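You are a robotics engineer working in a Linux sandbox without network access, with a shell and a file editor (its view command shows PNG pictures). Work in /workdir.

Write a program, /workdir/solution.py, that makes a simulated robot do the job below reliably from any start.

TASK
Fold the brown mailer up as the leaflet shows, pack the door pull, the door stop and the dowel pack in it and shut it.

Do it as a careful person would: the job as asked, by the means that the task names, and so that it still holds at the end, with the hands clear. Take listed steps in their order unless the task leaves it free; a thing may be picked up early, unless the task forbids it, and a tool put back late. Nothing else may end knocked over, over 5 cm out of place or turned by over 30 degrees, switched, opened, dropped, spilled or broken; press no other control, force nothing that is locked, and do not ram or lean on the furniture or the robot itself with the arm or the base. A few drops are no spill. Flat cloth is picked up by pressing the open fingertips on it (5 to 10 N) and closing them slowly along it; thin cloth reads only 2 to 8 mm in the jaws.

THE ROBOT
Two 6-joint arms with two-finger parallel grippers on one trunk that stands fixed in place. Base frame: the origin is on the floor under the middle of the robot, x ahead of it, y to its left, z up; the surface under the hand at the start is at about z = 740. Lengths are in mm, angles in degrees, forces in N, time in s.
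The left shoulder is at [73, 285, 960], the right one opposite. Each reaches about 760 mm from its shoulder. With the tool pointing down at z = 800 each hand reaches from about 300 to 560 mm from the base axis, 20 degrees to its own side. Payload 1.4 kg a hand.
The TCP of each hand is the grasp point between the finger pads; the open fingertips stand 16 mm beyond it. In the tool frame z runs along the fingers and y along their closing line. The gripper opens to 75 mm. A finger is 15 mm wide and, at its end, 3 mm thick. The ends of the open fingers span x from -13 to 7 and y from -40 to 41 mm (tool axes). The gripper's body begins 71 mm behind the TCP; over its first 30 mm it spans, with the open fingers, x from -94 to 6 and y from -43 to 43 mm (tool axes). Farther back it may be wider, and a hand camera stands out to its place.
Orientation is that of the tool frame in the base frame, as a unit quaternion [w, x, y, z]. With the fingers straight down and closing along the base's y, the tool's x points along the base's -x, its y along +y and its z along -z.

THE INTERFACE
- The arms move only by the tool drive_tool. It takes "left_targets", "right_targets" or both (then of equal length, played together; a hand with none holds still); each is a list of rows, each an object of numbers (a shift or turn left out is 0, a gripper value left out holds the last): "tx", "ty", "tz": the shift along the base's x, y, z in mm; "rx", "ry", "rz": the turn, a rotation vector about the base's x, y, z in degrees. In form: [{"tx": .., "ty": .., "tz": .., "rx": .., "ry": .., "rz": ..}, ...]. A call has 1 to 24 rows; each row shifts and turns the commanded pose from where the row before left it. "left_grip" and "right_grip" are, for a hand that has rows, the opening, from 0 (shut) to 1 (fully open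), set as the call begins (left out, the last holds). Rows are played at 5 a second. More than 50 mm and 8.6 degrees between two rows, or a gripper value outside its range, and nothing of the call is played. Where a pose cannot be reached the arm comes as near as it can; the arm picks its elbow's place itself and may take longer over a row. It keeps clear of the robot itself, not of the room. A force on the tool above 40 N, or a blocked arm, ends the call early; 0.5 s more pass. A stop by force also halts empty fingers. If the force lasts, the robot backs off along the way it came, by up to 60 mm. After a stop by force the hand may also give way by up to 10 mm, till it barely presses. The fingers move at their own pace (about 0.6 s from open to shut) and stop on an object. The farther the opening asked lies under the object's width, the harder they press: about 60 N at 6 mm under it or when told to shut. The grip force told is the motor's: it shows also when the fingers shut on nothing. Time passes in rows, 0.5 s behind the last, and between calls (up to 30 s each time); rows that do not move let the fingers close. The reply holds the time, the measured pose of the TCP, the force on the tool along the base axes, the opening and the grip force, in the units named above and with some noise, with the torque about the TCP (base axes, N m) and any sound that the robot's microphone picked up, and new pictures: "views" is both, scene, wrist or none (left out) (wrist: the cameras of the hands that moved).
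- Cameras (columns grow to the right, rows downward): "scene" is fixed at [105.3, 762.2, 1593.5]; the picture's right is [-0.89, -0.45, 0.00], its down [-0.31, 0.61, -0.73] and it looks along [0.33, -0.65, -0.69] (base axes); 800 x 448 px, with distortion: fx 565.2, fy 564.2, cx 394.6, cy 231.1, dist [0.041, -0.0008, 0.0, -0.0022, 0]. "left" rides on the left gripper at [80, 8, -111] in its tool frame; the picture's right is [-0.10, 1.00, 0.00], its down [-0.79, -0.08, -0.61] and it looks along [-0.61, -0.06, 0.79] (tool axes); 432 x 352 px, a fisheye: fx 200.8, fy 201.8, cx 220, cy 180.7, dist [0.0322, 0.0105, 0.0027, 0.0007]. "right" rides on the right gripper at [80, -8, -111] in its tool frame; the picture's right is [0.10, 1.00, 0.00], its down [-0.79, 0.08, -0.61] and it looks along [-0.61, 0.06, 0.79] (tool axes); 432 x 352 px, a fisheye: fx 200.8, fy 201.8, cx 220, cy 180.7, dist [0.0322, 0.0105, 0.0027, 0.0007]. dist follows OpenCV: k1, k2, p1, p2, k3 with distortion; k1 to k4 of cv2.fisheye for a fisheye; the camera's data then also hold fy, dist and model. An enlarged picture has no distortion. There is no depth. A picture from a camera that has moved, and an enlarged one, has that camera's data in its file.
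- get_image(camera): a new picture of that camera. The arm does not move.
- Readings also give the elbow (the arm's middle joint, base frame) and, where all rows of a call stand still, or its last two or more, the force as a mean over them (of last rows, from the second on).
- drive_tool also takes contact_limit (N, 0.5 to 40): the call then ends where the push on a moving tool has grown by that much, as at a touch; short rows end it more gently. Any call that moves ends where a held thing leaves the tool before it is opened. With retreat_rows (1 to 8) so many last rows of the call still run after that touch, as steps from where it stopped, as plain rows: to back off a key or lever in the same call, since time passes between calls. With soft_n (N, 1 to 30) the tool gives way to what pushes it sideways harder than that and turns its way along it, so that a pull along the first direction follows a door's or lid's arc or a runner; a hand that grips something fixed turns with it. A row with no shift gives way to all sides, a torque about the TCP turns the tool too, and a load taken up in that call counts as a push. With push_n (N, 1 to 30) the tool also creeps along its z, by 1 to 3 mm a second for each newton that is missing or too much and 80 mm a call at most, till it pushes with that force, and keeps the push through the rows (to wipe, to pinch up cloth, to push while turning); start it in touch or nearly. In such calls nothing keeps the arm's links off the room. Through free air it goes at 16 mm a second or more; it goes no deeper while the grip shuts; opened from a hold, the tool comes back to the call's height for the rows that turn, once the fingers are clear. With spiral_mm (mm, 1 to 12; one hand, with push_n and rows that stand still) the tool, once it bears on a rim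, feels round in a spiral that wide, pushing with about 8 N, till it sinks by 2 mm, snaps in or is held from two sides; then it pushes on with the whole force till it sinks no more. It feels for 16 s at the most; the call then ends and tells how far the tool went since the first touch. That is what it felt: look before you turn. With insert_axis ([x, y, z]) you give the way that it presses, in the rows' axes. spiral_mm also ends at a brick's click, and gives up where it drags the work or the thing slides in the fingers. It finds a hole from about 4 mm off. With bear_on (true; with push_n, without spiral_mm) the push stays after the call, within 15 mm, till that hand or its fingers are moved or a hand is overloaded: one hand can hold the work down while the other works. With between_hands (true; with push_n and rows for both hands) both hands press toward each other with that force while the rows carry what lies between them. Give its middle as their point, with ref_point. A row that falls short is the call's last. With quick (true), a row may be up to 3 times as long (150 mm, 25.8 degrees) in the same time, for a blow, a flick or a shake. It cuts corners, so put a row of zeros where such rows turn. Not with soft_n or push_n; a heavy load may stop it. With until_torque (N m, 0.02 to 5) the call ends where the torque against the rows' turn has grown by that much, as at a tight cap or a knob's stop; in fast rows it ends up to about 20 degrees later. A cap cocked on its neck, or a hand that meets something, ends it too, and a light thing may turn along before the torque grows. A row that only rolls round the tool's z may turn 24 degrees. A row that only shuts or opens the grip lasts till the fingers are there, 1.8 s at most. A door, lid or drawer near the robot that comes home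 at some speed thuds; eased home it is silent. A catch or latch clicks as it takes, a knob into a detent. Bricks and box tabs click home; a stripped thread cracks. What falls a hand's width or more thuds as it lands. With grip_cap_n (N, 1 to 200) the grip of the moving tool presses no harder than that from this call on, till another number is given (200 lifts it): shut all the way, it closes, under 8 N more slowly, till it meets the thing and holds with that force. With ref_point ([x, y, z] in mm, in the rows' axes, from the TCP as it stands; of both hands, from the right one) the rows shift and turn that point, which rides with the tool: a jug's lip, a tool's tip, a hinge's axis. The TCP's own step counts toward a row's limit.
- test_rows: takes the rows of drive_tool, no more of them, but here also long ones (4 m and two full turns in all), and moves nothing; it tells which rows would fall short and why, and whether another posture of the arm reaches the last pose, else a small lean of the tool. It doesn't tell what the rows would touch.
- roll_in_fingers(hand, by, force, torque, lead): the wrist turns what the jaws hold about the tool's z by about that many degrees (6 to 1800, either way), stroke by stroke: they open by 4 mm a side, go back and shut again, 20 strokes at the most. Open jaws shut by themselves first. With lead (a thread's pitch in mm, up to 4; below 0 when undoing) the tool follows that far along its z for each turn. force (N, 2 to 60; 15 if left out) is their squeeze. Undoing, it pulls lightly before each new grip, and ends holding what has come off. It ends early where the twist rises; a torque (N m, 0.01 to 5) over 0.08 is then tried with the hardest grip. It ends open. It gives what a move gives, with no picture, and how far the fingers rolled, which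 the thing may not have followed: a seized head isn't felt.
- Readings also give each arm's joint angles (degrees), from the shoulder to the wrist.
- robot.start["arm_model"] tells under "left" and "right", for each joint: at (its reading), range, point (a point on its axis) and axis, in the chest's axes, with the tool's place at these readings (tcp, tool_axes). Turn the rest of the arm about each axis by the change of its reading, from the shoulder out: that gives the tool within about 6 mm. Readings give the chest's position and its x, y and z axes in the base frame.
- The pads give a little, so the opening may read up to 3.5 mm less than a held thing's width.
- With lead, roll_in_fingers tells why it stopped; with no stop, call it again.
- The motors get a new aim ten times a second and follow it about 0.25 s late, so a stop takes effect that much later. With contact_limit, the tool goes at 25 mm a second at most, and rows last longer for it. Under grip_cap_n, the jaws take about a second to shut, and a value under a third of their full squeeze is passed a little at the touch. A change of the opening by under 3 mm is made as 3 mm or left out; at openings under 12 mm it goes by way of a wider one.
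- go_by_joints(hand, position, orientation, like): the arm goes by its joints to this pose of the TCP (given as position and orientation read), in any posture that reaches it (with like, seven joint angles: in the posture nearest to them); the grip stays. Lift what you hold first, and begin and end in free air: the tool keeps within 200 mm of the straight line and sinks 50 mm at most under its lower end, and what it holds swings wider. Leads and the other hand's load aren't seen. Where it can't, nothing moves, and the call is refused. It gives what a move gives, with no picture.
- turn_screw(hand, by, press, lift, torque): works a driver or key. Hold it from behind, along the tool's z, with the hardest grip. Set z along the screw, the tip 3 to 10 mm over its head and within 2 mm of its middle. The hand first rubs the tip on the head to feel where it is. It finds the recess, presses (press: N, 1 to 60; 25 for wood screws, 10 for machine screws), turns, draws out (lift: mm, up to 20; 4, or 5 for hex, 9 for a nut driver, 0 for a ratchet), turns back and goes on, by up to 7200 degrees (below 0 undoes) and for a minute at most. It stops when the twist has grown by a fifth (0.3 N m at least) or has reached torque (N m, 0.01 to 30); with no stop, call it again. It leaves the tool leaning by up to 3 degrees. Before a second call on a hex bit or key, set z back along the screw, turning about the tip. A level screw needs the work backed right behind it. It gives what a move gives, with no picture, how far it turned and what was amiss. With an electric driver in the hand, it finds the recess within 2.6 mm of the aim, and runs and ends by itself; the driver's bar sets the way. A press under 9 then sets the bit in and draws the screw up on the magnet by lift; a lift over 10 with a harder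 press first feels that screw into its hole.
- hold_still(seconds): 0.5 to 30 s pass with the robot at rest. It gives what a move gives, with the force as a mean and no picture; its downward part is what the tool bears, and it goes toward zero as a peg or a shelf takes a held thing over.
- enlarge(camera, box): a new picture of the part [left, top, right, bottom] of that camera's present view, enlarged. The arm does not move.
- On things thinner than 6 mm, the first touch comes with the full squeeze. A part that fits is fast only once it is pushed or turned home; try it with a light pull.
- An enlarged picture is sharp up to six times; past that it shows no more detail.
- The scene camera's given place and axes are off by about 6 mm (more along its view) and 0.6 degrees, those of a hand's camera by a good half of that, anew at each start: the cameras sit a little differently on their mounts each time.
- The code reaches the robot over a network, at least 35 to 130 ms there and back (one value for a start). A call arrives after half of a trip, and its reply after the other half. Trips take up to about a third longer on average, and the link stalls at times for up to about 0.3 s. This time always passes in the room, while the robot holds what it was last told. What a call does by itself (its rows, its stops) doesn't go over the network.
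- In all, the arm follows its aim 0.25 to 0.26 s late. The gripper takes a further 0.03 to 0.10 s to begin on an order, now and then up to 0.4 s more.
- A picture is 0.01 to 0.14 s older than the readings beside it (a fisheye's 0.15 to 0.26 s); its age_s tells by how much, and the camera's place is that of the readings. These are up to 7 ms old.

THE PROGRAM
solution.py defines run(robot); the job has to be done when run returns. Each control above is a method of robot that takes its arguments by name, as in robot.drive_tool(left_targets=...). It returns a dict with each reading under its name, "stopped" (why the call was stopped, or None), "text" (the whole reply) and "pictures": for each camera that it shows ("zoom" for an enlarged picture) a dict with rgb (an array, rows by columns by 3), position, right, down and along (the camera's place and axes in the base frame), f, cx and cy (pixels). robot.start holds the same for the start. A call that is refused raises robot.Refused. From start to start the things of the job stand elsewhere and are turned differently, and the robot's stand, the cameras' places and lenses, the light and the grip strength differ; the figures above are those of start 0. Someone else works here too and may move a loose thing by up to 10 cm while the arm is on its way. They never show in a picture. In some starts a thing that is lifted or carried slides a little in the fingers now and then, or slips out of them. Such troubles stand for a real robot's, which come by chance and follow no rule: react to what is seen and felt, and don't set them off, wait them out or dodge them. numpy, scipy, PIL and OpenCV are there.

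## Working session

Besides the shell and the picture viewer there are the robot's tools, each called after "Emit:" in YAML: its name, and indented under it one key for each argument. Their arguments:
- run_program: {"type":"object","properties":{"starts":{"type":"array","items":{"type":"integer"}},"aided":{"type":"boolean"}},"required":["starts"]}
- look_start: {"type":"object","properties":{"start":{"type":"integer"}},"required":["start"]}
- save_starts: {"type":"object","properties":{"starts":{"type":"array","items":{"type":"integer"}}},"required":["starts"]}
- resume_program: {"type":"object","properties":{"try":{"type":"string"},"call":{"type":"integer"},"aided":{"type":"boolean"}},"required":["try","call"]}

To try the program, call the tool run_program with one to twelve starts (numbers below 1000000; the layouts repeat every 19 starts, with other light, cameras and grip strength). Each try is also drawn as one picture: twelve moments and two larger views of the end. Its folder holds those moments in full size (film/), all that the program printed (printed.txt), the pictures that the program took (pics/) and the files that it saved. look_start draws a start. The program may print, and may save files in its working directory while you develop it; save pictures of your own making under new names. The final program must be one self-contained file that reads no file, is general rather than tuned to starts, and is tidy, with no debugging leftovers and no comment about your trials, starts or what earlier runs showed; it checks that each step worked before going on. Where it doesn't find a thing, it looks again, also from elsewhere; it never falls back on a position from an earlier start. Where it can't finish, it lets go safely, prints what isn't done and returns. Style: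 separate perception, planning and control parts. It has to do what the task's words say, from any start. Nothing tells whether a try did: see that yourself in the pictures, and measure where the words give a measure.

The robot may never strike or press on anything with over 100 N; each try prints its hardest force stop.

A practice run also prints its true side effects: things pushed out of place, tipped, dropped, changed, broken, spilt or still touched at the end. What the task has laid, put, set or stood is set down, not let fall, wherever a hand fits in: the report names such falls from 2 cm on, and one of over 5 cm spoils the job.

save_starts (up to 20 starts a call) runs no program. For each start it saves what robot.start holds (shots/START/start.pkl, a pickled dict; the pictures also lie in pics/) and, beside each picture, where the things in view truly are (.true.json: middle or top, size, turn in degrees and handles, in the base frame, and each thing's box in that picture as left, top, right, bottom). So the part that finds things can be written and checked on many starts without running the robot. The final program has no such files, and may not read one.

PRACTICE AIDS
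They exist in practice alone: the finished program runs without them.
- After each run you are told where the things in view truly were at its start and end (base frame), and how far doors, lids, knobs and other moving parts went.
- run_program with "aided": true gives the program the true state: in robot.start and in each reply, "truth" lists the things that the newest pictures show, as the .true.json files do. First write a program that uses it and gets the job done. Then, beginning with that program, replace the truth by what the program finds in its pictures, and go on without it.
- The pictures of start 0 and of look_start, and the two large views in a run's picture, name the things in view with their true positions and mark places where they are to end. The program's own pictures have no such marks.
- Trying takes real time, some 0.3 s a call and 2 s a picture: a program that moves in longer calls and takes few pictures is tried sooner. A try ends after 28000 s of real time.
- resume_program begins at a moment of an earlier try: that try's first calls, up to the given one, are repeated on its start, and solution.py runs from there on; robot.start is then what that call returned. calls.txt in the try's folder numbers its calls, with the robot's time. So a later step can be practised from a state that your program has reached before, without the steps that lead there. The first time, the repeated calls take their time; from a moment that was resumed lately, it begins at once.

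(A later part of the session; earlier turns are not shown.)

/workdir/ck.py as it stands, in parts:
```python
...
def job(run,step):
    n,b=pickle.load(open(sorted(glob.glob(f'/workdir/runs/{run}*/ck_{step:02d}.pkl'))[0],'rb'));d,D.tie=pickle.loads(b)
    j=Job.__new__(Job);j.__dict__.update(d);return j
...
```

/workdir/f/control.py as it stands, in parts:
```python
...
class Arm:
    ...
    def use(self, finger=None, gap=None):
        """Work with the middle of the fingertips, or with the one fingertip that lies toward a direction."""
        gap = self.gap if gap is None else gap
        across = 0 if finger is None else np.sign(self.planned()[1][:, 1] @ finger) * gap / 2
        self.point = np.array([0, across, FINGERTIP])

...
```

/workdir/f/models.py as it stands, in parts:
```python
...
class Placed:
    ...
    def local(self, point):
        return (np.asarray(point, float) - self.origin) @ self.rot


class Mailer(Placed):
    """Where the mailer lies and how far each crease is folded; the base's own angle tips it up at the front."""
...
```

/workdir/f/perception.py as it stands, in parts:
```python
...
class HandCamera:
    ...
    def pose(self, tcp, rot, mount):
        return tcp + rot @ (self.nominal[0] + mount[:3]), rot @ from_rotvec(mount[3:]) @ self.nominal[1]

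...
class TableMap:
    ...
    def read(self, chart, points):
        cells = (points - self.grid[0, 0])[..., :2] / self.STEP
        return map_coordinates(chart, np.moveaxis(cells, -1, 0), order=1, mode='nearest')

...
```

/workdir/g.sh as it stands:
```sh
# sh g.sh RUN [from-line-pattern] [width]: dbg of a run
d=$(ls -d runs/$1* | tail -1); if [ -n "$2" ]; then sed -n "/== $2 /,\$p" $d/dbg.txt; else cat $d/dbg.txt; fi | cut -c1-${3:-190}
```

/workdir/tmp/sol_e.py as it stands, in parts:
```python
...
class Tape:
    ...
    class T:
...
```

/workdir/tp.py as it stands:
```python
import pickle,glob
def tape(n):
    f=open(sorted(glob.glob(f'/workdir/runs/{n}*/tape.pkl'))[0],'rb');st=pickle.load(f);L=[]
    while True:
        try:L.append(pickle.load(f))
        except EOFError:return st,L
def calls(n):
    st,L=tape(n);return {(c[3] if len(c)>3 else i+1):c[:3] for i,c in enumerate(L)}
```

View /workdir/tmp/m.png

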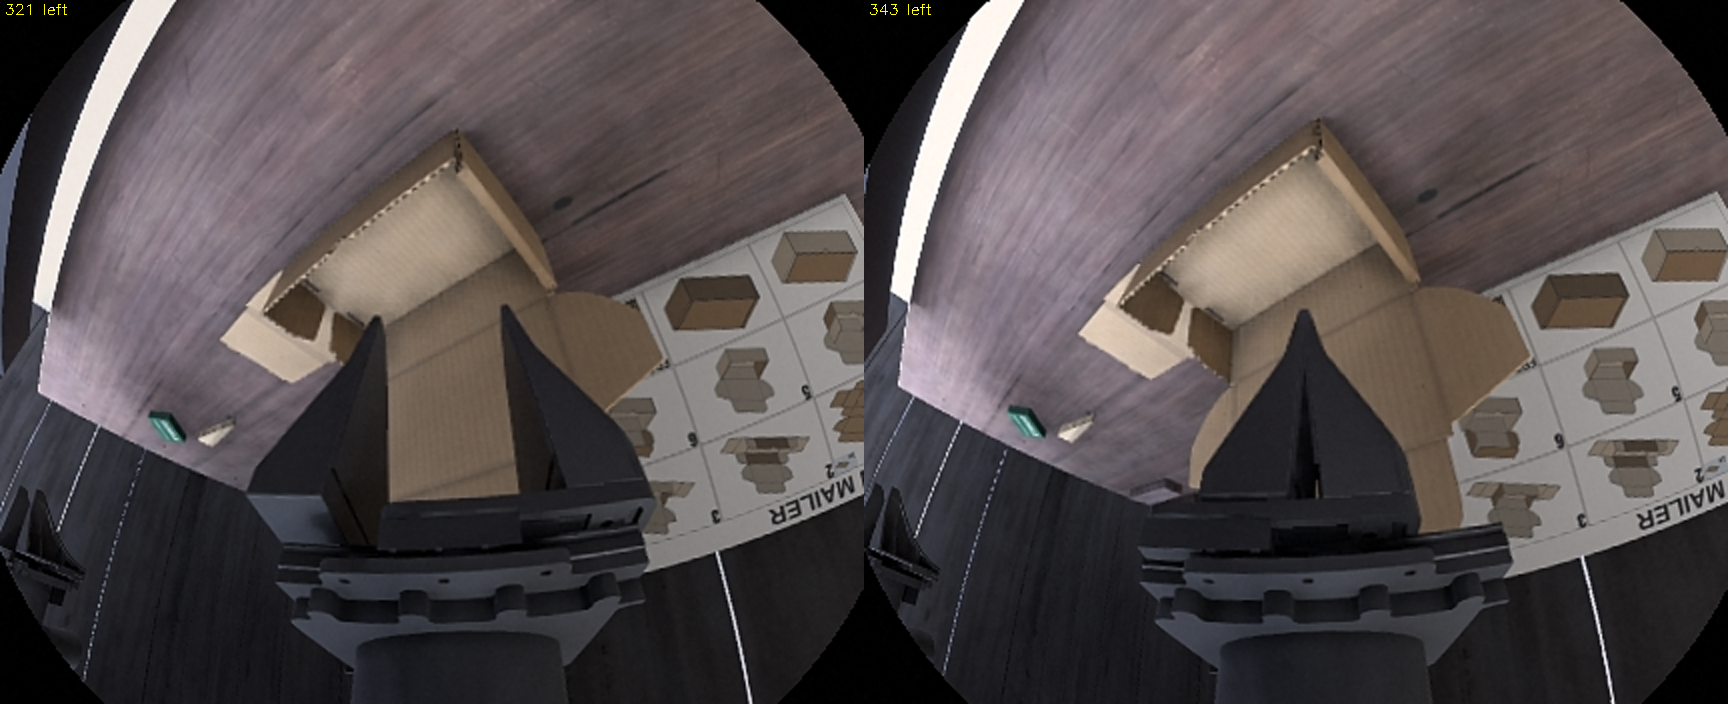

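```bash
cd /workdir; cat > t_sq.py <<'E'
import sys,numpy as np
from tp import calls
np.set_printoptions(precision=1,suppress=True,linewidth=200)
for run in sys.argv[1:]:
    L=calls(run)
    for n in sorted(L) if isinstance(L,dict) else range(len(L)):
        try:name,k,r=L[n]
        except Exception: continue
        if isinstance(r,str) or name!='drive_tool':continue
        if k.get('grip_cap_n')==10:
            h='left' if 'left_targets' in k else 'right'
            p=[np.array(L[m][2][h+'_position']) for m in (n,n+1,n+2,n+3)]
            print(run,h,n,p[0],'d',p[1]-p[0],p[2]-p[0],p[3]-p[0],'F',np.array(L[n+1][2][h+'_wrist_force'])-L[n][2][h+'_wrist_force'],L[n+1][2][h+'_wrist_force'])
E
python3 t_sq.py 099_start20 099_start22 099_start23 099_start24 099_start27 099_start33 | cut -c1-260; for r in 20 22 23 24 27 33; do sh g.sh 099_start$r 8 170 | grep -E "see" | head -4 | tail -2;  sh g.sh 099_start$r 10 170 | grep -E "see" | head -1; done
```

```text
099_start20 left 277 [467.5  79.  812. ] d [-21.5  -0.5 -12. ] [-20.1  -0.3 -11. ] [-19.9  -0.3 -10.6] F [ 5.8 -2.6  2.8] [3.7, -1.6, 2.6]
099_start22 left 300 [476.5  89.7 809. ] d [-21.9   0.1 -14.2] [-20.7  -0.2 -12.9] [-19.6   1.3 -12.2] F [ 6.1 -2.4  2.5] [3.1, -1.1, 3.8]
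099_start23 left 279 [474.9  82.4 813. ] d [-24.7  -0.8 -14.9] [-23.7  -0.8 -13.6] [-22.7   0.6 -13.2] F [ 7.8 -2.9  1.1] [4.3, -1.5, 2.2]
099_start24 left 297 [469.5  97.4 805.5] d [-14.   -6.3  -8.8] [-13.1  -6.5  -7.8] [-12.7  -6.2  -5.5] F [ 7.6 -2.4  1.1] [3.3, -1.3, 1.0]
099_start27 left 301 [486.2  92.3 814.1] d [-22.7  -2.7 -14.3] [-22.   -2.6 -12.9] [-21.7  -2.3 -12.4] F [ 7.1 -4.2  1.8] [3.4, -1.7, 1.8]
099_start33 left 312 [473.7  98.  809.5] d [-17.4  -1.4 -11.6] [-16.2  -1.2 -10.7] [-16.   -1.5 -10.5] F [ 5.7 -3.1  2.4] [3.1, -1.4, 4.5]
[173] see back/279 Lbe/2 Rbe/19 q 0.98 390 -38 -129 d [-2.   0.8] 1.0 front=27(28) back=90(90) Rbe=-22(-23) Lbe=5
[181] see front/20 back/290 lid/188 tuck/28 Rfe/8 Rbe/18 Rw/60 Lfe/12 Lbe/2 Lw/3 q 0.97 390 -38 -129 d [-2.4  1.1] 0.9 front=24(28) back=90(90) Rbe=-22(-23) Lbe=4(-23)
[196] see front/128 q 0.90 386 -38 -129 d [ 0.4 -2.3] 0.8 front=84(83) back=86(87) Rbe=-22 Rw=4 Lbe=-20(-23)
[191] see back/253 Lbe/2 Rbe/13 q 0.99 383 -68 -135 d [-2.7  0.8] 1.1 front=28(29) back=89(88) Rbe=-18(-18) Lbe=2(-18)
[194] see back/362 Lbe/2 Rbe/24 q 0.93 382 -67 -135 d [-2.5  0.1] 1.1 front=27(29) back=89(88) Rbe=-18(-18)
[207] see front/113 q 0.95 379 -68 -135 d [ 1.  -2.7] 0.6 front=83(84) back=87(86) tuck=6(-0) Rbe=-18 Lbe=-17(-18)
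[182] see back/221 Lbe/2 Rbe/19 q 0.98 403 -49 -129 d [-3.   1.2] -0.2 front=28(30) back=87(86) Rbe=-13(-14) Lbe=3(-14)
[185] see back/335 Lbe/2 Rbe/20 q 0.90 403 -49 -129 d [-2.7  0.8] -0.1 front=27(30) back=87(86) Rbe=-13(-14)
[198] see front/121 q 0.98 403 -49 -132 d [-0. -3.] 0.2 front=81(82) back=85(85) Rbe=-15 Lbe=0(-14)
[195] see back/271 Lbe/2 Rbe/18 q 0.97 410 -36 -129 d [-3.4  2.8] -0.6 front=27(28) back=88(87) Rbe=-15(-16)
[198] see back/302 Lbe/2 Rbe/25 q 0.95 409 -36 -129 d [-3.   1.5] -0.5 front=27(28) back=88(87) Rbe=-15(-16)
[210] see front/113 q 0.98 406 -37 -129 d [-0.7 -0.2] -1.0 front=83(83) back=87(87) Rbe=-18 Lbe=-13(-16)
[197] see back/291 Lbe/2 Rbe/21 q 0.98 411 -31 -130 d [-2.1  1.5] -0.3 front=27(26) back=88(86) Rbe=-12(-14)
[200] see back/295 Lbe/2 Rbe/26 q 0.95 411 -31 -130 d [-1.7  0.9] -0.2 front=23(26) back=88(86) Rbe=-12(-14)
[213] see front/85 q 0.97 414 -33 -133 d [ 0.9 -1.1] 0.1 front=79(82) back=85(84) Rbe=-15 Lbe=1(-14)
[214] see back/282 Lbe/2 Rbe/10 q 0.97 397 -41 -128 d [3.7 0.3] 0.1 front=26(28) back=89(92) lid=-1(-9) Rbe=-29(-35) Lfe=8 Lbe=6(-35)
[217] see back/358 Lbe/2 Rbe/34 q 0.91 398 -41 -128 d [3.5 0.8] 0.2 front=24(28) back=90(92) lid=-3(-9) Rbe=-37(-35) Lfe=4(0) Lbe=6(-35)
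[229] see front/106 q 0.94 400 -40 -128 d [1.5 1.7] -0.1 front=81(82) back=87(88) lid=-6(-9) Rbe=-36 Lbe=-33(-35)
```

```bash
cd /workdir; for r in 20 22 27; do echo "--- $r"; sh g.sh 099_start$r 19 150 | grep -v "true d" | head -24; done; cat x1.py
```

```text
--- 20
[416] == 19 shut the lid  t=984 cpu=61
[418] see Lw/26 Rw/12 lid/118 q 0.95 437 22 -87 d [-1.8 -1.5] -0.0 
[422] see Lw/95 Rw/14 lid/192 q 0.94 438 22 -87 d [-1.3 -0.5] -0.3 
[434] see tuck/35 q 0.93 528 16 -86 d [-2.1  0. ] 0.0 lid=40(38) Rw=93(88) Lw=90(90)
[477] see lid/53 tuck/13 q 0.96 588 -184 -74 d [ 0.2 -1.9] -0.6 lid=58(56) tuck=61(63) Rw=93(89) Lw=89(89)
[477] SETBACK the tuck did not go in ['close_box:2674', 'press_lid:2783']
[477]  l tip [-165.4   -3.2  170.1] err [-1.6  0.5 -0.8] [0.  0.2 0.6] gap 12.3
[477]  r tip [-15.    3.7 142.7] err [-0.5  2.6 -2.2] [ 0.3  0.3 -0. ] gap 0.0
[478]  TRUE 590 -184 -73.0 tilt 0 back=91 front=89 Li=90 Lo=90 Lt=90 Lw=89 lid=56 Ro=90 Rt=90 Rw=89 tuck=63
[485] see lid/51 tuck/21 Rw/0 Lw/10 q 0.95 588 -183 -73 d [-1.1 -1. ] -0.4 lid=58(56) tuck=63(63) Rw=80(89) Lw=70(89)
[487] see lid/157 tuck/43 Rw/3 Lw/29 q 0.95 588 -181 -73 d [-2.8 -1. ] -0.2 lid=58(56) tuck=63(63) Rw=79(89) Lw=71(89)
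[514] see lid/56 tuck/6 q 0.97 583 -181 -78 d [-1.5 -0.2] -0.3 lid=68(68) tuck=97(101) Rw=79(89) Lw=71(89)
[516] lid press r tip [  3.2 -31.6  84. ] err [3.2 3.5 8.5] [ 0.6 -0.3 -0.6] gap 0.0
[517] SETBACK the lid does not go down ['close_box:2674', 'press_lid:2795']
[517]  l tip [-156.1   -6.8  170.5] err [ 0.1  1.4 -0.4] [-0.2  0.1  0.7] gap 12.2
[517]  r tip [  3.2 -32.6 142.6] err [ 3.2  2.5 -2.9] [ 0.6 -0.2 -0.5] gap 0.0
[518]  TRUE 583 -183 -78.0 tilt 0 back=90 front=89 Li=90 Lo=90 Lt=90 Lw=89 lid=85 Ro=90 Rt=90 Rw=89 tuck=94
[525] see lid/55 tuck/2 Rw/0 Lw/2 q 0.97 582 -180 -78 d [-3.4  0. ] -0.2 lid=85(85) tuck=86(94) Rw=77(89) Lw=50(89)
[527] lid press r tip [ -0.2 -42.2  85. ] err [-0.2 -7.2  9.5] [-1.3  0.4  0.1] gap 0.0
[528] SETBACK the lid does not go down ['close_box:2674', 'press_lid:2795']
[528]  l tip [-152.4  -13.4  158.5] err [ 2.4 -0.1  0.1] [-0.2 -0.1 -0. ] gap 12.2
[528]  r tip [ -0.6 -31.2 143.9] err [-0.6  3.9 -1.6] [0.6 0.6 0.2] gap 0.0
[529]  TRUE 583 -183 -78.0 tilt 0 back=88 front=89 Li=90 Lo=90 Lt=90 Lw=89 lid=87 Ro=90 Rt=90 Rw=89 tuck=92
[536] see lid/53 tuck/2 Rw/0 Lw/2 q 0.97 583 -178 -78 d [-4.3  1.5] 0.1 lid=85(87) tuck=90(92) Rw=77(89) Lw=51(89)
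--- 22
[447] == 19 shut the lid  t=1077 cpu=73
[449] see Lw/23 Rw/9 lid/104 q 0.94 440 22 -87 d [-1.9 -0. ] 0.4 tuck=9(-0)
[453] see Lw/57 Rw/18 lid/179 q 0.79 0.78 0.77 0.78 442 22 -88 d [-1.6  1.3] 0.2 tuck=7(-0) Rw=14(0)
[455] SETBACK the fingers missed the card ['close_box:2669', 'fold_wings:2698', 'nip:2063']
[455]  l tip [-143.6   65.4  153.3] err [-0.6 -0.8 -6.2] [-0.7 -0.  -0.1] gap 2.3
[455]  r tip [142.6  61.5 169.2] err [1.1 6.5 9.7] [ 2.4 -0.  -0.4] gap 0.0
[456]  TRUE 442 35 -86.7 tilt 0 back=90 Li=89 Lo=90 Lt=90 Ri=89 Ro=90 Rt=91
[464] see lid/87 tuck/15 Rw/13 Lw/15 q 0.90 441 37 -87 d [-2.2 -0.2] -0.4 
[468] see lid/129 tuck/12 Rw/17 Lw/49 q 0.74 0.74 0.74 0.74 442 37 -87 d [-2.2  0.7] -0.5 
[480] see tuck/22 q 0.83 529 17 -86 d [-3.1  3.1] -0.1 lid=38(37) tuck=-15(-0) Rw=93(88) Lw=90(90)
[523] see lid/56 tuck/13 q 0.96 587 -179 -73 d [-1.3 -0.4] -0.6 lid=65(63) tuck=61(63) Rw=93(89) Lw=89(89)
[523] SETBACK the tuck did not go in ['close_box:2674', 'press_lid:2783']
[523]  l tip [-159.6   -3.6  169.4] err [-0.7  0.1 -1.8] [ 0.2 -0.2  0.1] gap 12.1
[523]  r tip [ -7.9  -1.2 145.8] err [ 1.7 -2.1  0.6] [ 0.2  0.4 -0.1] gap 0.0
[524]  TRUE 588 -181 -72.7 tilt 0 back=91 front=89 Li=89 Lo=90 Lt=90 Lw=89 lid=63 Ri=89 Rt=91 Rw=89 tuck=63
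[532] see lid/60 tuck/15 Rw/0 Lw/1 q 0.96 588 -179 -73 d [-1.5 -0.2] -0.2 lid=65(63) tuck=63(63) Rw=84(89) Lw=71(89)
[534] see lid/137 tuck/35 Rw/1 Lw/15 q 0.94 588 -178 -73 d [-2.4  0.4] 0.1 lid=65(63) tuck=62(63) Rw=72(89) Lw=65(89)
[559] see lid/65 tuck/5 q 0.95 586 -179 -76 d [-2.8  0.4] -0.2 lid=67(67) tuck=100(102) Rw=72(89) Lw=59(89)
[561] lid press r tip [  4.6 -35.1  84.6] err [ 4.6 -0.7  8.2] [ 0.7 -0.6 -0.7] gap 0.0
[562] SETBACK the lid does not go down ['close_box:2674', 'press_lid:2795']
[562]  l tip [-159.2   -2.7  169.1] err [-1.5  1.6 -2.1] [ 0.  -0.3 -0.1] gap 12.1
[562]  r tip [  5.5 -37.1 144.4] err [ 5.5 -2.7 -2. ] [-0.2 -0.4 -0.6] gap 0.0
[563]  TRUE 586 -182 -75.7 tilt 0 back=90 front=89 Li=89 Lo=90 Lt=90 Lw=89 lid=84 Ro=90 Rt=91 Rw=89 tuck=95
[571] see lid/52 tuck/2 Rw/1 Lw/2 q 0.99 585 -178 -75 d [-3.6 -0.3] 0.2 lid=85(84) tuck=84(95) Rw=65(89) Lw=55(89)
--- 27
[424] == 19 shut the lid  t=1025 cpu=62
[427] see Lw/31 Rw/9 lid/126 q 0.96 436 21 -88 d [-1.6 -1. ] -0.4 
[431] see Lw/89 Rw/9 lid/180 q 0.91 437 20 -88 d [-1.5  0.3] -0.3 
[443] see tuck/26 q 0.91 528 15 -86 d [-0.4  0.6] -0.5 lid=41(36) Rw=90(88) Lw=90(90)
[487] see lid/51 tuck/11 q 0.98 578 -182 -74 d [-1.7 -2.8] -1.3 lid=64(64) tuck=103(103) Rw=90(89) Lw=90(89)
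[489] lid press r tip [  1.6 -34.3  83.6] err [ 1.6 -0.7  6.2] [ 0.2 -0.8 -0.1] gap 0.0
[490] SETBACK the lid does not go down ['close_box:2674', 'press_lid:2795']
[490]  l tip [-156.1    5.9  172.9] err [2.5 0.4 1.5] [ 0.3 -0.2  0.3] gap 12.0
[490]  r tip [  1.  -31.9 144.3] err [ 1.   1.8 -3.1] [ 0.6 -0.1  0.2] gap 0.0
[491]  TRUE 580 -183 -72.4 tilt 0 back=91 front=89 Li=90 Lo=90 Lt=89 Lw=89 lid=84 Ro=90 Rt=90 Rw=89 tuck=95
[498] see lid/58 tuck/1 Rw/1 Lw/1 q 0.98 577 -182 -73 d [-1.7 -2.5] -1.0 lid=85(84) tuck=94(95) Rw=78(89) Lw=80(89)
[500] lid press r tip [ -4.1 -43.7  84.4] err [ -4.1 -10.    7. ] [-1.2  1.2  0.5] gap 0.0
[501] SETBACK the lid does not go down ['close_box:2674', 'press_lid:2795']
[501]  l tip [-153.9   -1.5  160.7] err [ 3.4 -2.5  1.8] [ 0.1 -0.3 -0.3] gap 12.0
[501]  r tip [ -1.7 -32.1 145.8] err [-1.7  1.5 -1.6] [1.  0.8 0.6] gap 0.0
[502]  TRUE 580 -183 -72.4 tilt 0 back=88 front=89 Li=90 Lo=90 Lt=89 Lw=89 lid=86 Ro=90 Rt=90 Rw=89 tuck=92
[509] see lid/93 tuck/3 Rw/1 Lw/4 q 0.97 580 -180 -73 d [-2.7  0.5] -0.2 lid=86(86) tuck=90(92) Rw=74(89) Lw=-59(89)
[511] lid press r tip [ -5.7 -45.2  84. ] err [ -5.7 -11.5   6.6] [-1.7  1.6  0.6] gap 0.0
[512] SETBACK the lid does not go down ['close_box:2674', 'press_lid:2795']
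[512]  l tip [-153.8   -4.5  161. ] err [ 2.8 -4.1  2.1] [-0.2 -0.3 -0.1] gap 12.0
[512]  r tip [ -2.4 -32.4 145.2] err [-2.4  1.2 -2.2] [0.8 0.8 0.5] gap 0.0
[513]  TRUE 581 -183 -72.4 tilt 0 back=88 front=89 Li=90 Lo=90 Lt=89 Lw=89 lid=86 Ro=90 Rt=90 Rw=89 tuck=92
[520] see lid/75 tuck/1 Rw/1 Lw/6 q 0.97 581 -180 -72 d [-2.8  0.1] -0.1 lid=86(86) tuck=90(92) Rw=66(89) Lw=-53(89)
[522] lid press r tip [ -4.4 -45.5  83.9] err [ -4.4 -11.8   6.5] [-1.7  1.3  0.4] gap 0.0
wrapm(Job,'carry_by_tuck',before=lambda s:(scene('pre-tuck'),wares()) and 0,after=lambda s,*a:(scene('carried'),wares()))
wrapm(Job,'press_lid',before=lambda s:(scene('pre-press'),wares()) and 0)
```

```bash
cd /workdir; cat ck.py | head -30; cat > t_tk.py <<'E'
import sys,numpy as np
from ck import *
np.set_printoptions(precision=1,suppress=True,linewidth=200)
from tp import calls
run=sys.argv[1];a,b=int(sys.argv[2]),int(sys.argv[3])
j=job(run,19);L=calls(run)
import sol
box=sol.Mailer(*map(float,sys.argv[4:7]))
for n in range(a,b+1):
    name,k,r=L[n]
    if isinstance(r,str) or 'left_position' not in r:continue
    s=f'{n} '
    for arm in j.arms:
        arm.read(r);arm.use();p,R=arm.pose(arm.reading)
        Rl=box.rot.T@R
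        s+=f" {arm.name[0]}[{len(k.get(arm.name+'_targets',[]))}] {box.local(p)} F{np.array(r[arm.name+'_wrist_force'])@box.rot} gap {arm.gap}"
        if arm.side==1: s+=f" ang {np.degrees(np.arctan2(Rl[2,0],Rl[1,0])):.0f}"
    print(s)
E
python3 t_tk.py 099_start20 444 474 588 -184 -73
```

```text
"load a checkpoint offline"
import sys,glob,pickle,types
g={'__name__':'x'};exec(compile(open('/workdir/solution.py').read(),'s','exec'),g);globals().update({k:v for k,v in g.items() if k!='__name__'})
def job(run,step):
    n,b=pickle.load(open(sorted(glob.glob(f'/workdir/runs/{run}*/ck_{step:02d}.pkl'))[0],'rb'));d,D.tie=pickle.loads(b)
    j=Job.__new__(Job);j.__dict__.update(d);return j
from tp import calls
def view_at(j,L,n):
    m=n
    while 'left_position' not in L[m][2]:m-=1
    for a in j.arms:a.read(L[m][2]);a.sense=np.zeros(6);a.played()
    name=L[n][1]['camera'];a=getattr(j,name);D.truth=L[n][2].get('truth',[])
    return j.cameras[a].view(L[n][2]['pictures'][name],j.other(a))
444  l[3] [-132.7  -93.   111.6] F[-0.7  0.4 -0.7] gap 30.2 ang 168 r[0] [ 40.2 -99.1 113.8] F[-1.8 -0.3  2.3] gap 2.5
445  l[7] [ -85.9 -105.8  114.7] F[-1.7 -2.5  2.2] gap 30.2 ang 168 r[0] [ 40.4 -99.2 113.8] F[-0.7 -1.   2.5] gap 2.5
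446  l[6] [ -84.9 -105.2  113. ] F[-2.3 -1.7  1.1] gap 2.1 ang 169 r[0] [ 40.4 -99.1 113.2] F[-1.5 -0.8  2.1] gap 2.5
447  l[0] [ -84.9 -105.2  113. ] F[-1.9 -1.2  0.7] gap 2.1 ang 169 r[2] [ 40.5 -99.1 113.2] F[-0.7 -0.5  2.1] gap 2.5
448  l[0] [ -84.9 -105.2  113.1] F[-3.  -2.2  2.1] gap 2.1 ang 169 r[3] [ 41.1 -99.2 111.8] F[-0.  -0.4  2.1] gap 22.4
449  l[0] [ -84.8 -105.1  113.1] F[-2.6 -1.   2.2] gap 2.1 ang 169 r[2] [  63.3 -130.8  117.8] F[-0.2  0.2 -1.5] gap 22.4
450  l[24] [ -83.2 -105.9  113. ] F[-2.4 -1.3  2.9] gap 2.1 ang 169 r[24] [ 90.8 -40.5 148.9] F[-1.9 -2.8 -0.3] gap 0.0
451  l[20] [ -82.9 -106.2  111.8] F[-0.4  0.7  1.1] gap 2.1 ang 169 r[20] [-23.4  24.7  86. ] F[1.3 0.5 7.7] gap 0.0
452  l[4] [ -87.  -103.   113.8] F[ 3.5  1.9 -3.9] gap 2.3 ang 169 r[4] [-24.8  24.9  86.3] F[-0.5 -4.4  4. ] gap 0.0
453  l[4] [-87.3 -97.8 125.5] F[ 2.2 -0.1 -4.9] gap 2.3 ang 170 r[4] [-24.7  30.7  89.1] F[ 0.3 -4.1  2.9] gap 0.0
454  l[4] [-87.4 -93.4 136.2] F[ 1.7  0.  -5.3] gap 2.3 ang 172 r[4] [-24.4  33.1  92.9] F[-0.6 -3.5  1.6] gap 0.0
455  l[4] [-87.9 -90.9 136.7] F[ 1.9  0.3 -4.3] gap 2.3 ang 179 r[4] [-24.4  33.7  94.3] F[ 0.2 -2.1  3.7] gap 0.0
456  l[4] [-88.5 -87.6 135.8] F[ 1.2  0.1 -4.9] gap 2.3 ang -174 r[4] [-24.8  34.2  95.4] F[-1.4 -3.1  2.1] gap 0.0
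457  l[4] [-88.6 -84.  141. ] F[ 1.6  0.1 -4.7] gap 2.3 ang -165 r[4] [-25.   33.7  95.4] F[-0.1 -2.2  1.9] gap 0.0
458  l[4] [-88.1 -79.3 137.2] F[ 2.6 -0.8 -3.1] gap 2.3 ang -156 r[4] [-24.7  34.4  96.2] F[-0.2 -4.1  2.7] gap 0.0
459  l[4] [-83.3 -78.1 131.4] F[ 1.9  0.1 -2.1] gap 2.3 ang -146 r[4] [-24.5  33.8  95.9] F[ 0.1 -2.5  2.2] gap 0.0
460  l[4] [-83.9 -74.1 127.1] F[ 2.9  0.7 -2.4] gap 2.3 ang -137 r[4] [-24.6  34.1  96.2] F[-0.3 -3.4  1.6] gap 0.0
461  l[4] [-85.8 -71.3 124.5] F[ 1.6 -0.7 -3. ] gap 2.3 ang -131 r[4] [-24.8  34.2  95.6] F[-0.9 -2.   2.4] gap 0.0
462  l[4] [-86.  -68.3 122.7] F[ 0.9 -0.7 -1.9] gap 2.3 ang -126 r[4] [-24.9  34.3  95.7] F[ 0.3 -3.2  2.8] gap 0.0
463  l[4] [-86.1 -63.7 121.2] F[ 1.3 -1.8 -0.9] gap 2.3 ang -121 r[4] [-24.8  34.8  96.2] F[-0.5 -1.6  1.4] gap 0.0
464  l[4] [-86.  -61.5 120. ] F[ 1.3 -1.5 -1.6] gap 2.3 ang -117 r[4] [-25.   34.9  96.3] F[ 0.3 -1.1  3.1] gap 0.0
465  l[4] [-87.  -58.3 119.1] F[ 2.3 -2.5 -2. ] gap 2.3 ang -114 r[4] [-24.6  35.1  96.6] F[-0.6  1.1  3.2] gap 0.0
466  l[4] [-87.9 -53.  115.5] F[ 2.6 -1.2 -2.8] gap 2.3 ang -110 r[4] [-25.   36.4  97.2] F[ 0.1 -0.7  2.6] gap 0.0
467  l[4] [-89.3 -48.6 113.1] F[ 2.9 -1.2 -2.5] gap 2.3 ang -107 r[4] [-24.7  37.4  97.7] F[-0.5 -0.2  3.3] gap 0.0
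468  l[4] [-89.9 -49.4 108.1] F[ 3.6  0.8 -2.8] gap 2.5 ang -104 r[4] [-24.4  37.2  97.7] F[0.9 6.3 2.8] gap 0.0
469  l[4] [-88.6 -54.  106.5] F[-2.  -1.3  4.3] gap 2.7 ang -102 r[4] [-24.8  38.4  98.6] F[0.9 6.9 3.6] gap 0.0
470  l[4] [-85.2 -59.  106.3] F[-2.9 -1.1  4.9] gap 3.0 ang -97 r[4] [-24.4  40.3  99.4] F[0.1 7.3 4.6] gap 0.0
471  l[4] [-81.5 -61.7 105.7] F[-3.5 -2.2  8.4] gap 3.2 ang -94 r[4] [-23.8  42.3 100. ] F[0.2 6.1 4. ] gap 0.0
472  l[8] [-83.2 -58.3 106.2] F[-2.5 -1.5  4.4] gap 2.3 ang -104 r[8] [-25.2  39.1  98.2] F[1.  5.4 2.9] gap 0.0
473  l[4] [-83.5 -64.3 100.6] F[-1.  -1.3  1.8] gap 12.3 ang -104 r[0] [-24.5  35.4  95.9] F[-0.2  3.6  1.4] gap 0.0
474  l[6] [-128.1  -66.2   93.9] F[ 3.3  1.6 -0.5] gap 12.3 ang -106 r[0] [-24.7  32.8  94.7] F[0.7 3.6 2. ] gap 0.0
```

```bash
cd /workdir; python3 t_tk.py 099_start27 455 484 580 -183 -72.4;  python3 t_tk.py 099_start20 488 510 585 -182 -75
```

```text
455  l[7] [-84.5 -98.5 119. ] F[-2.4 -2.4  2.1] gap 30.5 ang 168 r[0] [ 41.4 -93.  119.3] F[-1.6 -1.8  3.3] gap 2.5
456  l[6] [-83.6 -98.2 117.1] F[-1.8 -1.4  1.3] gap 2.1 ang 168 r[0] [ 41.6 -92.8 119.4] F[-1.1 -0.6  2.2] gap 2.5
457  l[0] [-83.6 -98.2 117.1] F[-2.6 -0.6  1.7] gap 2.1 ang 168 r[2] [ 41.6 -92.8 119.3] F[-1.1 -1.1  2.7] gap 2.5
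458  l[0] [-83.4 -98.1 117.1] F[-3.2 -1.5  2.3] gap 2.1 ang 168 r[3] [ 42.  -93.4 116.5] F[-0.2 -0.5  1.6] gap 21.6
459  l[0] [-83.2 -99.8 117.1] F[-3.1 -1.   2.2] gap 2.1 ang 168 r[2] [  64.6 -125.1  120.8] F[ 0.2  1.8 -1.7] gap 21.6
460  l[24] [-79.2 -97.6 116.5] F[-1.8 -1.2  2.6] gap 2.0 ang 169 r[24] [ 97.5 -43.7 158.6] F[-1.2 -3.3  0.6] gap 0.0
461  l[20] [-78.9 -99.1 109.4] F[-1.8 -0.9  0.7] gap 2.1 ang 168 r[20] [-21.   33.3  87. ] F[0.2 2.3 8.8] gap 0.0
462  l[4] [-82.8 -95.8 115.8] F[ 2.4  1.6 -3.4] gap 2.1 ang 168 r[4] [-22.5  31.3  89. ] F[ 0.5 -5.7  3.2] gap 0.0
463  l[4] [-85.3 -89.7 126.7] F[ 1.7  0.8 -4.4] gap 2.1 ang 169 r[4] [-22.8  34.7  93.2] F[-0.4 -4.1  2.4] gap 0.0
464  l[4] [-85.5 -83.3 138.3] F[-0.1 -3.  -4. ] gap 2.2 ang 170 r[4] [-22.3  40.1  97.3] F[-1.1 -2.5  3.1] gap 0.0
465  l[4] [-85.7 -80.9 138. ] F[ 3.5  1.2 -5.5] gap 2.2 ang 178 r[4] [-22.4  42.6  98.7] F[-0.2  0.2  3.3] gap 0.0
466  l[4] [-86.2 -76.4 140.8] F[ 3.4 -0.  -5. ] gap 2.2 ang -174 r[4] [-22.1  42.3 101.4] F[-0.7 -3.6  2.9] gap 0.0
467  l[4] [-86.2 -73.5 139.6] F[ 1.8 -0.8 -4.4] gap 2.2 ang -167 r[4] [-22.5  43.4 101.9] F[ 0.2 -4.7  3.2] gap 0.0
468  l[4] [-85.2 -67.4 137.6] F[ 1.8 -0.7 -4.5] gap 2.2 ang -157 r[4] [-22.3  45.1 103.1] F[-1.3 -3.2  2.2] gap 0.0
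469  l[4] [-82.2 -65.3 133.2] F[ 1.5 -0.  -4.3] gap 2.2 ang -147 r[4] [-22.   44.9 103.5] F[-0.2 -3.2  2.6] gap 0.0
470  l[4] [-82.7 -60.5 128. ] F[ 1.8  0.5 -5.1] gap 2.2 ang -138 r[4] [-21.9  44.8 103.6] F[-1.5 -3.3  2.8] gap 0.0
471  l[4] [-83.2 -57.2 125.6] F[ 1.8 -0.4 -3.1] gap 2.1 ang -132 r[4] [-21.7  45.2 103.8] F[-1.1 -3.4  2.5] gap 0.0
472  l[4] [-83.6 -54.2 123. ] F[ 3.3  0.8 -3.5] gap 2.1 ang -127 r[4] [-22.2  45.9 104.3] F[-0.6 -0.1  3.5] gap 0.0
473  l[4] [-84.2 -50.6 121.3] F[ 2.7 -0.  -3.9] gap 2.1 ang -122 r[4] [-21.9  45.2 103.8] F[-0.8 -3.4  2.9] gap 0.0
474  l[4] [-84.8 -48.4 120.5] F[ 2.2 -0.2 -3.9] gap 2.1 ang -119 r[4] [-21.9  45.2 103.8] F[-0.2 -3.   2.4] gap 0.0
475  l[4] [-84.3 -45.3 120.4] F[ 2.2 -0.9 -3.8] gap 2.1 ang -115 r[4] [-22.2  45.8 104.5] F[-0.7 -0.7  2.7] gap 0.0
476  l[4] [-84.5 -42.4 119.8] F[ 2.9  0.3 -4.2] gap 2.1 ang -112 r[4] [-22.1  44.9 104.9] F[ 0.  -3.2  2.1] gap 0.0
477  l[4] [-85.4 -41.6 116.9] F[ 3.1 -1.2 -3.6] gap 2.2 ang -109 r[4] [-22.5  43.6 104.3] F[ 0.2 -2.8  2.3] gap 0.0
478  l[4] [-86.2 -43.7 109.1] F[ 2.8  1.2 -3.1] gap 2.2 ang -105 r[4] [-21.9  44.6 101.9] F[-0.3  4.3  3. ] gap 0.0
479  l[4] [-86.6 -47.1 101.6] F[ 1.2 -0.5 -0.8] gap 2.2 ang -102 r[4] [-21.6  43.6  99.9] F[1.4 6.2 3.3] gap 0.0
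480  l[4] [-86.5 -49.1  96. ] F[ 0.6 -0.3 -1. ] gap 2.2 ang -99 r[4] [-21.8  42.4  97.9] F[-0.8  6.2  3. ] gap 0.0
481  l[4] [-85.6 -50.2  88.2] F[-0.7 -1.1 -0.8] gap 2.2 ang -95 r[4] [-21.6  41.2  95.6] F[1.  6.4 4.1] gap 0.0
482  l[8] [-84.3 -55.6  91.6] F[-2.5 -2.   0.6] gap 2.1 ang -105 r[8] [-22.2  42.6  97. ] F[0.4 4.3 2.5] gap 0.0
483  l[4] [-84.6 -57.8  91.6] F[-3.2 -1.1  1.3] gap 12.0 ang -106 r[0] [-21.9  42.2  96.9] F[0.3 3.5 1.8] gap 0.0
484  l[6] [-123.2  -56.9   94.8] F[ 3.1  2.1 -1.5] gap 12.0 ang -107 r[0] [-22.2  41.   96.3] F[-0.1  2.3  2.6] gap 0.0
488  l[3] [-123.6  -69.   127.9] F[ 1.5  2.4 -1.1] gap 30.2 ang -150 r[0] [ 191.  -398.8  220.2] F[1.9 0.8 0.8] gap 0.0
489  l[3] [-127.9  -66.6  128.8] F[-2.1 -2.8  1. ] gap 30.2 ang -150 r[0] [ 190.9 -398.8  220.1] F[1.7 1.5 1.1] gap 0.0
490  l[3] [-127.3  -64.3  126.6] F[-2.5 -2.5  1.3] gap 30.2 ang -151 r[0] [ 190.8 -399.   220.1] F[1.4 1.9 0.4] gap 0.0
491  l[7] [-79.2 -76.6 123.2] F[-3.1 -3.7  1.4] gap 30.2 ang -150 r[0] [ 190.8 -399.1  220.1] F[1.1 1.3 0.5] gap 0.0
492  l[6] [-78.5 -76.2 123. ] F[-3.9 -2.9  2. ] gap 2.1 ang -151 r[0] [ 190.7 -399.2  220.1] F[ 1.2  1.4 -0.5] gap 0.0
493  l[24] [-78.  -76.4 122.3] F[1.  0.8 1.4] gap 2.1 ang -151 r[24] [-17.3  42.8  97.5] F[ 0.9 -0.5  1.4] gap 0.0
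494  l[4] [-78.1 -76.5 122. ] F[0.3 1.1 0.4] gap 2.1 ang -150 r[4] [-16.7  44.1  94.9] F[-0.2  2.4  3.2] gap 0.0
495  l[4] [-79.7 -74.2 120.6] F[ 2.5  2.2 -3. ] gap 2.1 ang -147 r[4] [-16.9  40.9  96.4] F[ 0.1 -3.1  2.7] gap 0.0
496  l[4] [-81.2 -69.2 120. ] F[ 1.4 -0.4 -1.9] gap 2.1 ang -142 r[4] [-16.9  41.1  96.8] F[-1.  -2.5  2.1] gap 0.0
497  l[4] [-81.2 -64.1 125.6] F[ 1.7  0.6 -3.6] gap 2.1 ang -137 r[4] [-17.   42.1  97.8] F[-0.  -3.2  2.3] gap 0.0
498  l[4] [-82.  -60.2 124.9] F[ 1.9  0.6 -3.3] gap 2.1 ang -131 r[4] [-17.   42.1  98. ] F[ 0.5 -1.8  1.4] gap 0.0
499  l[4] [-82.1 -56.3 124. ] F[ 1.9  0.1 -3. ] gap 2.1 ang -126 r[4] [-17.1  42.5  98.2] F[ 0.2 -0.9  2.7] gap 0.0
500  l[4] [-82.1 -52.6 121.7] F[ 1.2  0.6 -2.4] gap 2.1 ang -120 r[4] [-16.9  42.9  98.2] F[ 0.2 -3.3  2.4] gap 0.0
501  l[4] [-82.3 -50.5 120.9] F[ 1.  -0.1 -2.2] gap 2.1 ang -117 r[4] [-17.   42.8  98.5] F[-0.5 -2.9  1.8] gap 0.0
502  l[4] [-82.2 -48.1 120. ] F[ 2.3  0.5 -1.8] gap 2.1 ang -114 r[4] [-17.   42.9  98.6] F[-0.9 -2.7  1.9] gap 0.0
503  l[4] [-82.7 -45.1 116.8] F[ 0.8 -0.3 -3.1] gap 2.3 ang -111 r[4] [-17.2  42.6  98.7] F[-0.4 -2.7  2.1] gap 0.0
504  l[4] [-83.3 -42.4 113.2] F[ 2.4  0.4 -3.5] gap 2.3 ang -108 r[4] [-17.3  42.3  98.7] F[-0.9 -0.6  3.8] gap 0.0
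505  l[4] [-83.5 -44.4 106. ] F[ 3.1  1.5 -3.7] gap 2.5 ang -104 r[4] [-17.4  42.4  97.2] F[0.4 5.8 3.1] gap 0.0
506  l[4] [-83.6 -46.2 100. ] F[ 3.1  1.  -3.9] gap 2.5 ang -101 r[4] [-17.4  41.8  94.9] F[0.9 6.6 3.6] gap 0.0
507  l[4] [-83.7 -48.7  93. ] F[ 0.4 -0.4  0.7] gap 2.5 ang -98 r[4] [-17.1  40.7  93.7] F[1.1 5.6 4.2] gap 0.0
508  l[4] [-83.9 -51.5  86.3] F[ 1.4 -0.1 -0.2] gap 2.5 ang -94 r[4] [-17.1  39.5  91.7] F[0.4 4.7 3.9] gap 0.0
509  l[8] [-82.1 -53.   89.3] F[-2.4 -2.4  0.8] gap 2.3 ang -103 r[8] [-17.4  42.6  92.6] F[0.9 6.5 2.7] gap 0.0
510  l[4] [-82.5 -55.1  89. ] F[-2.9 -3.9  1. ] gap 12.2 ang -104 r[0] [-17.5  42.7  92.8] F[0.2 5.7 2.1] gap 0.0
```

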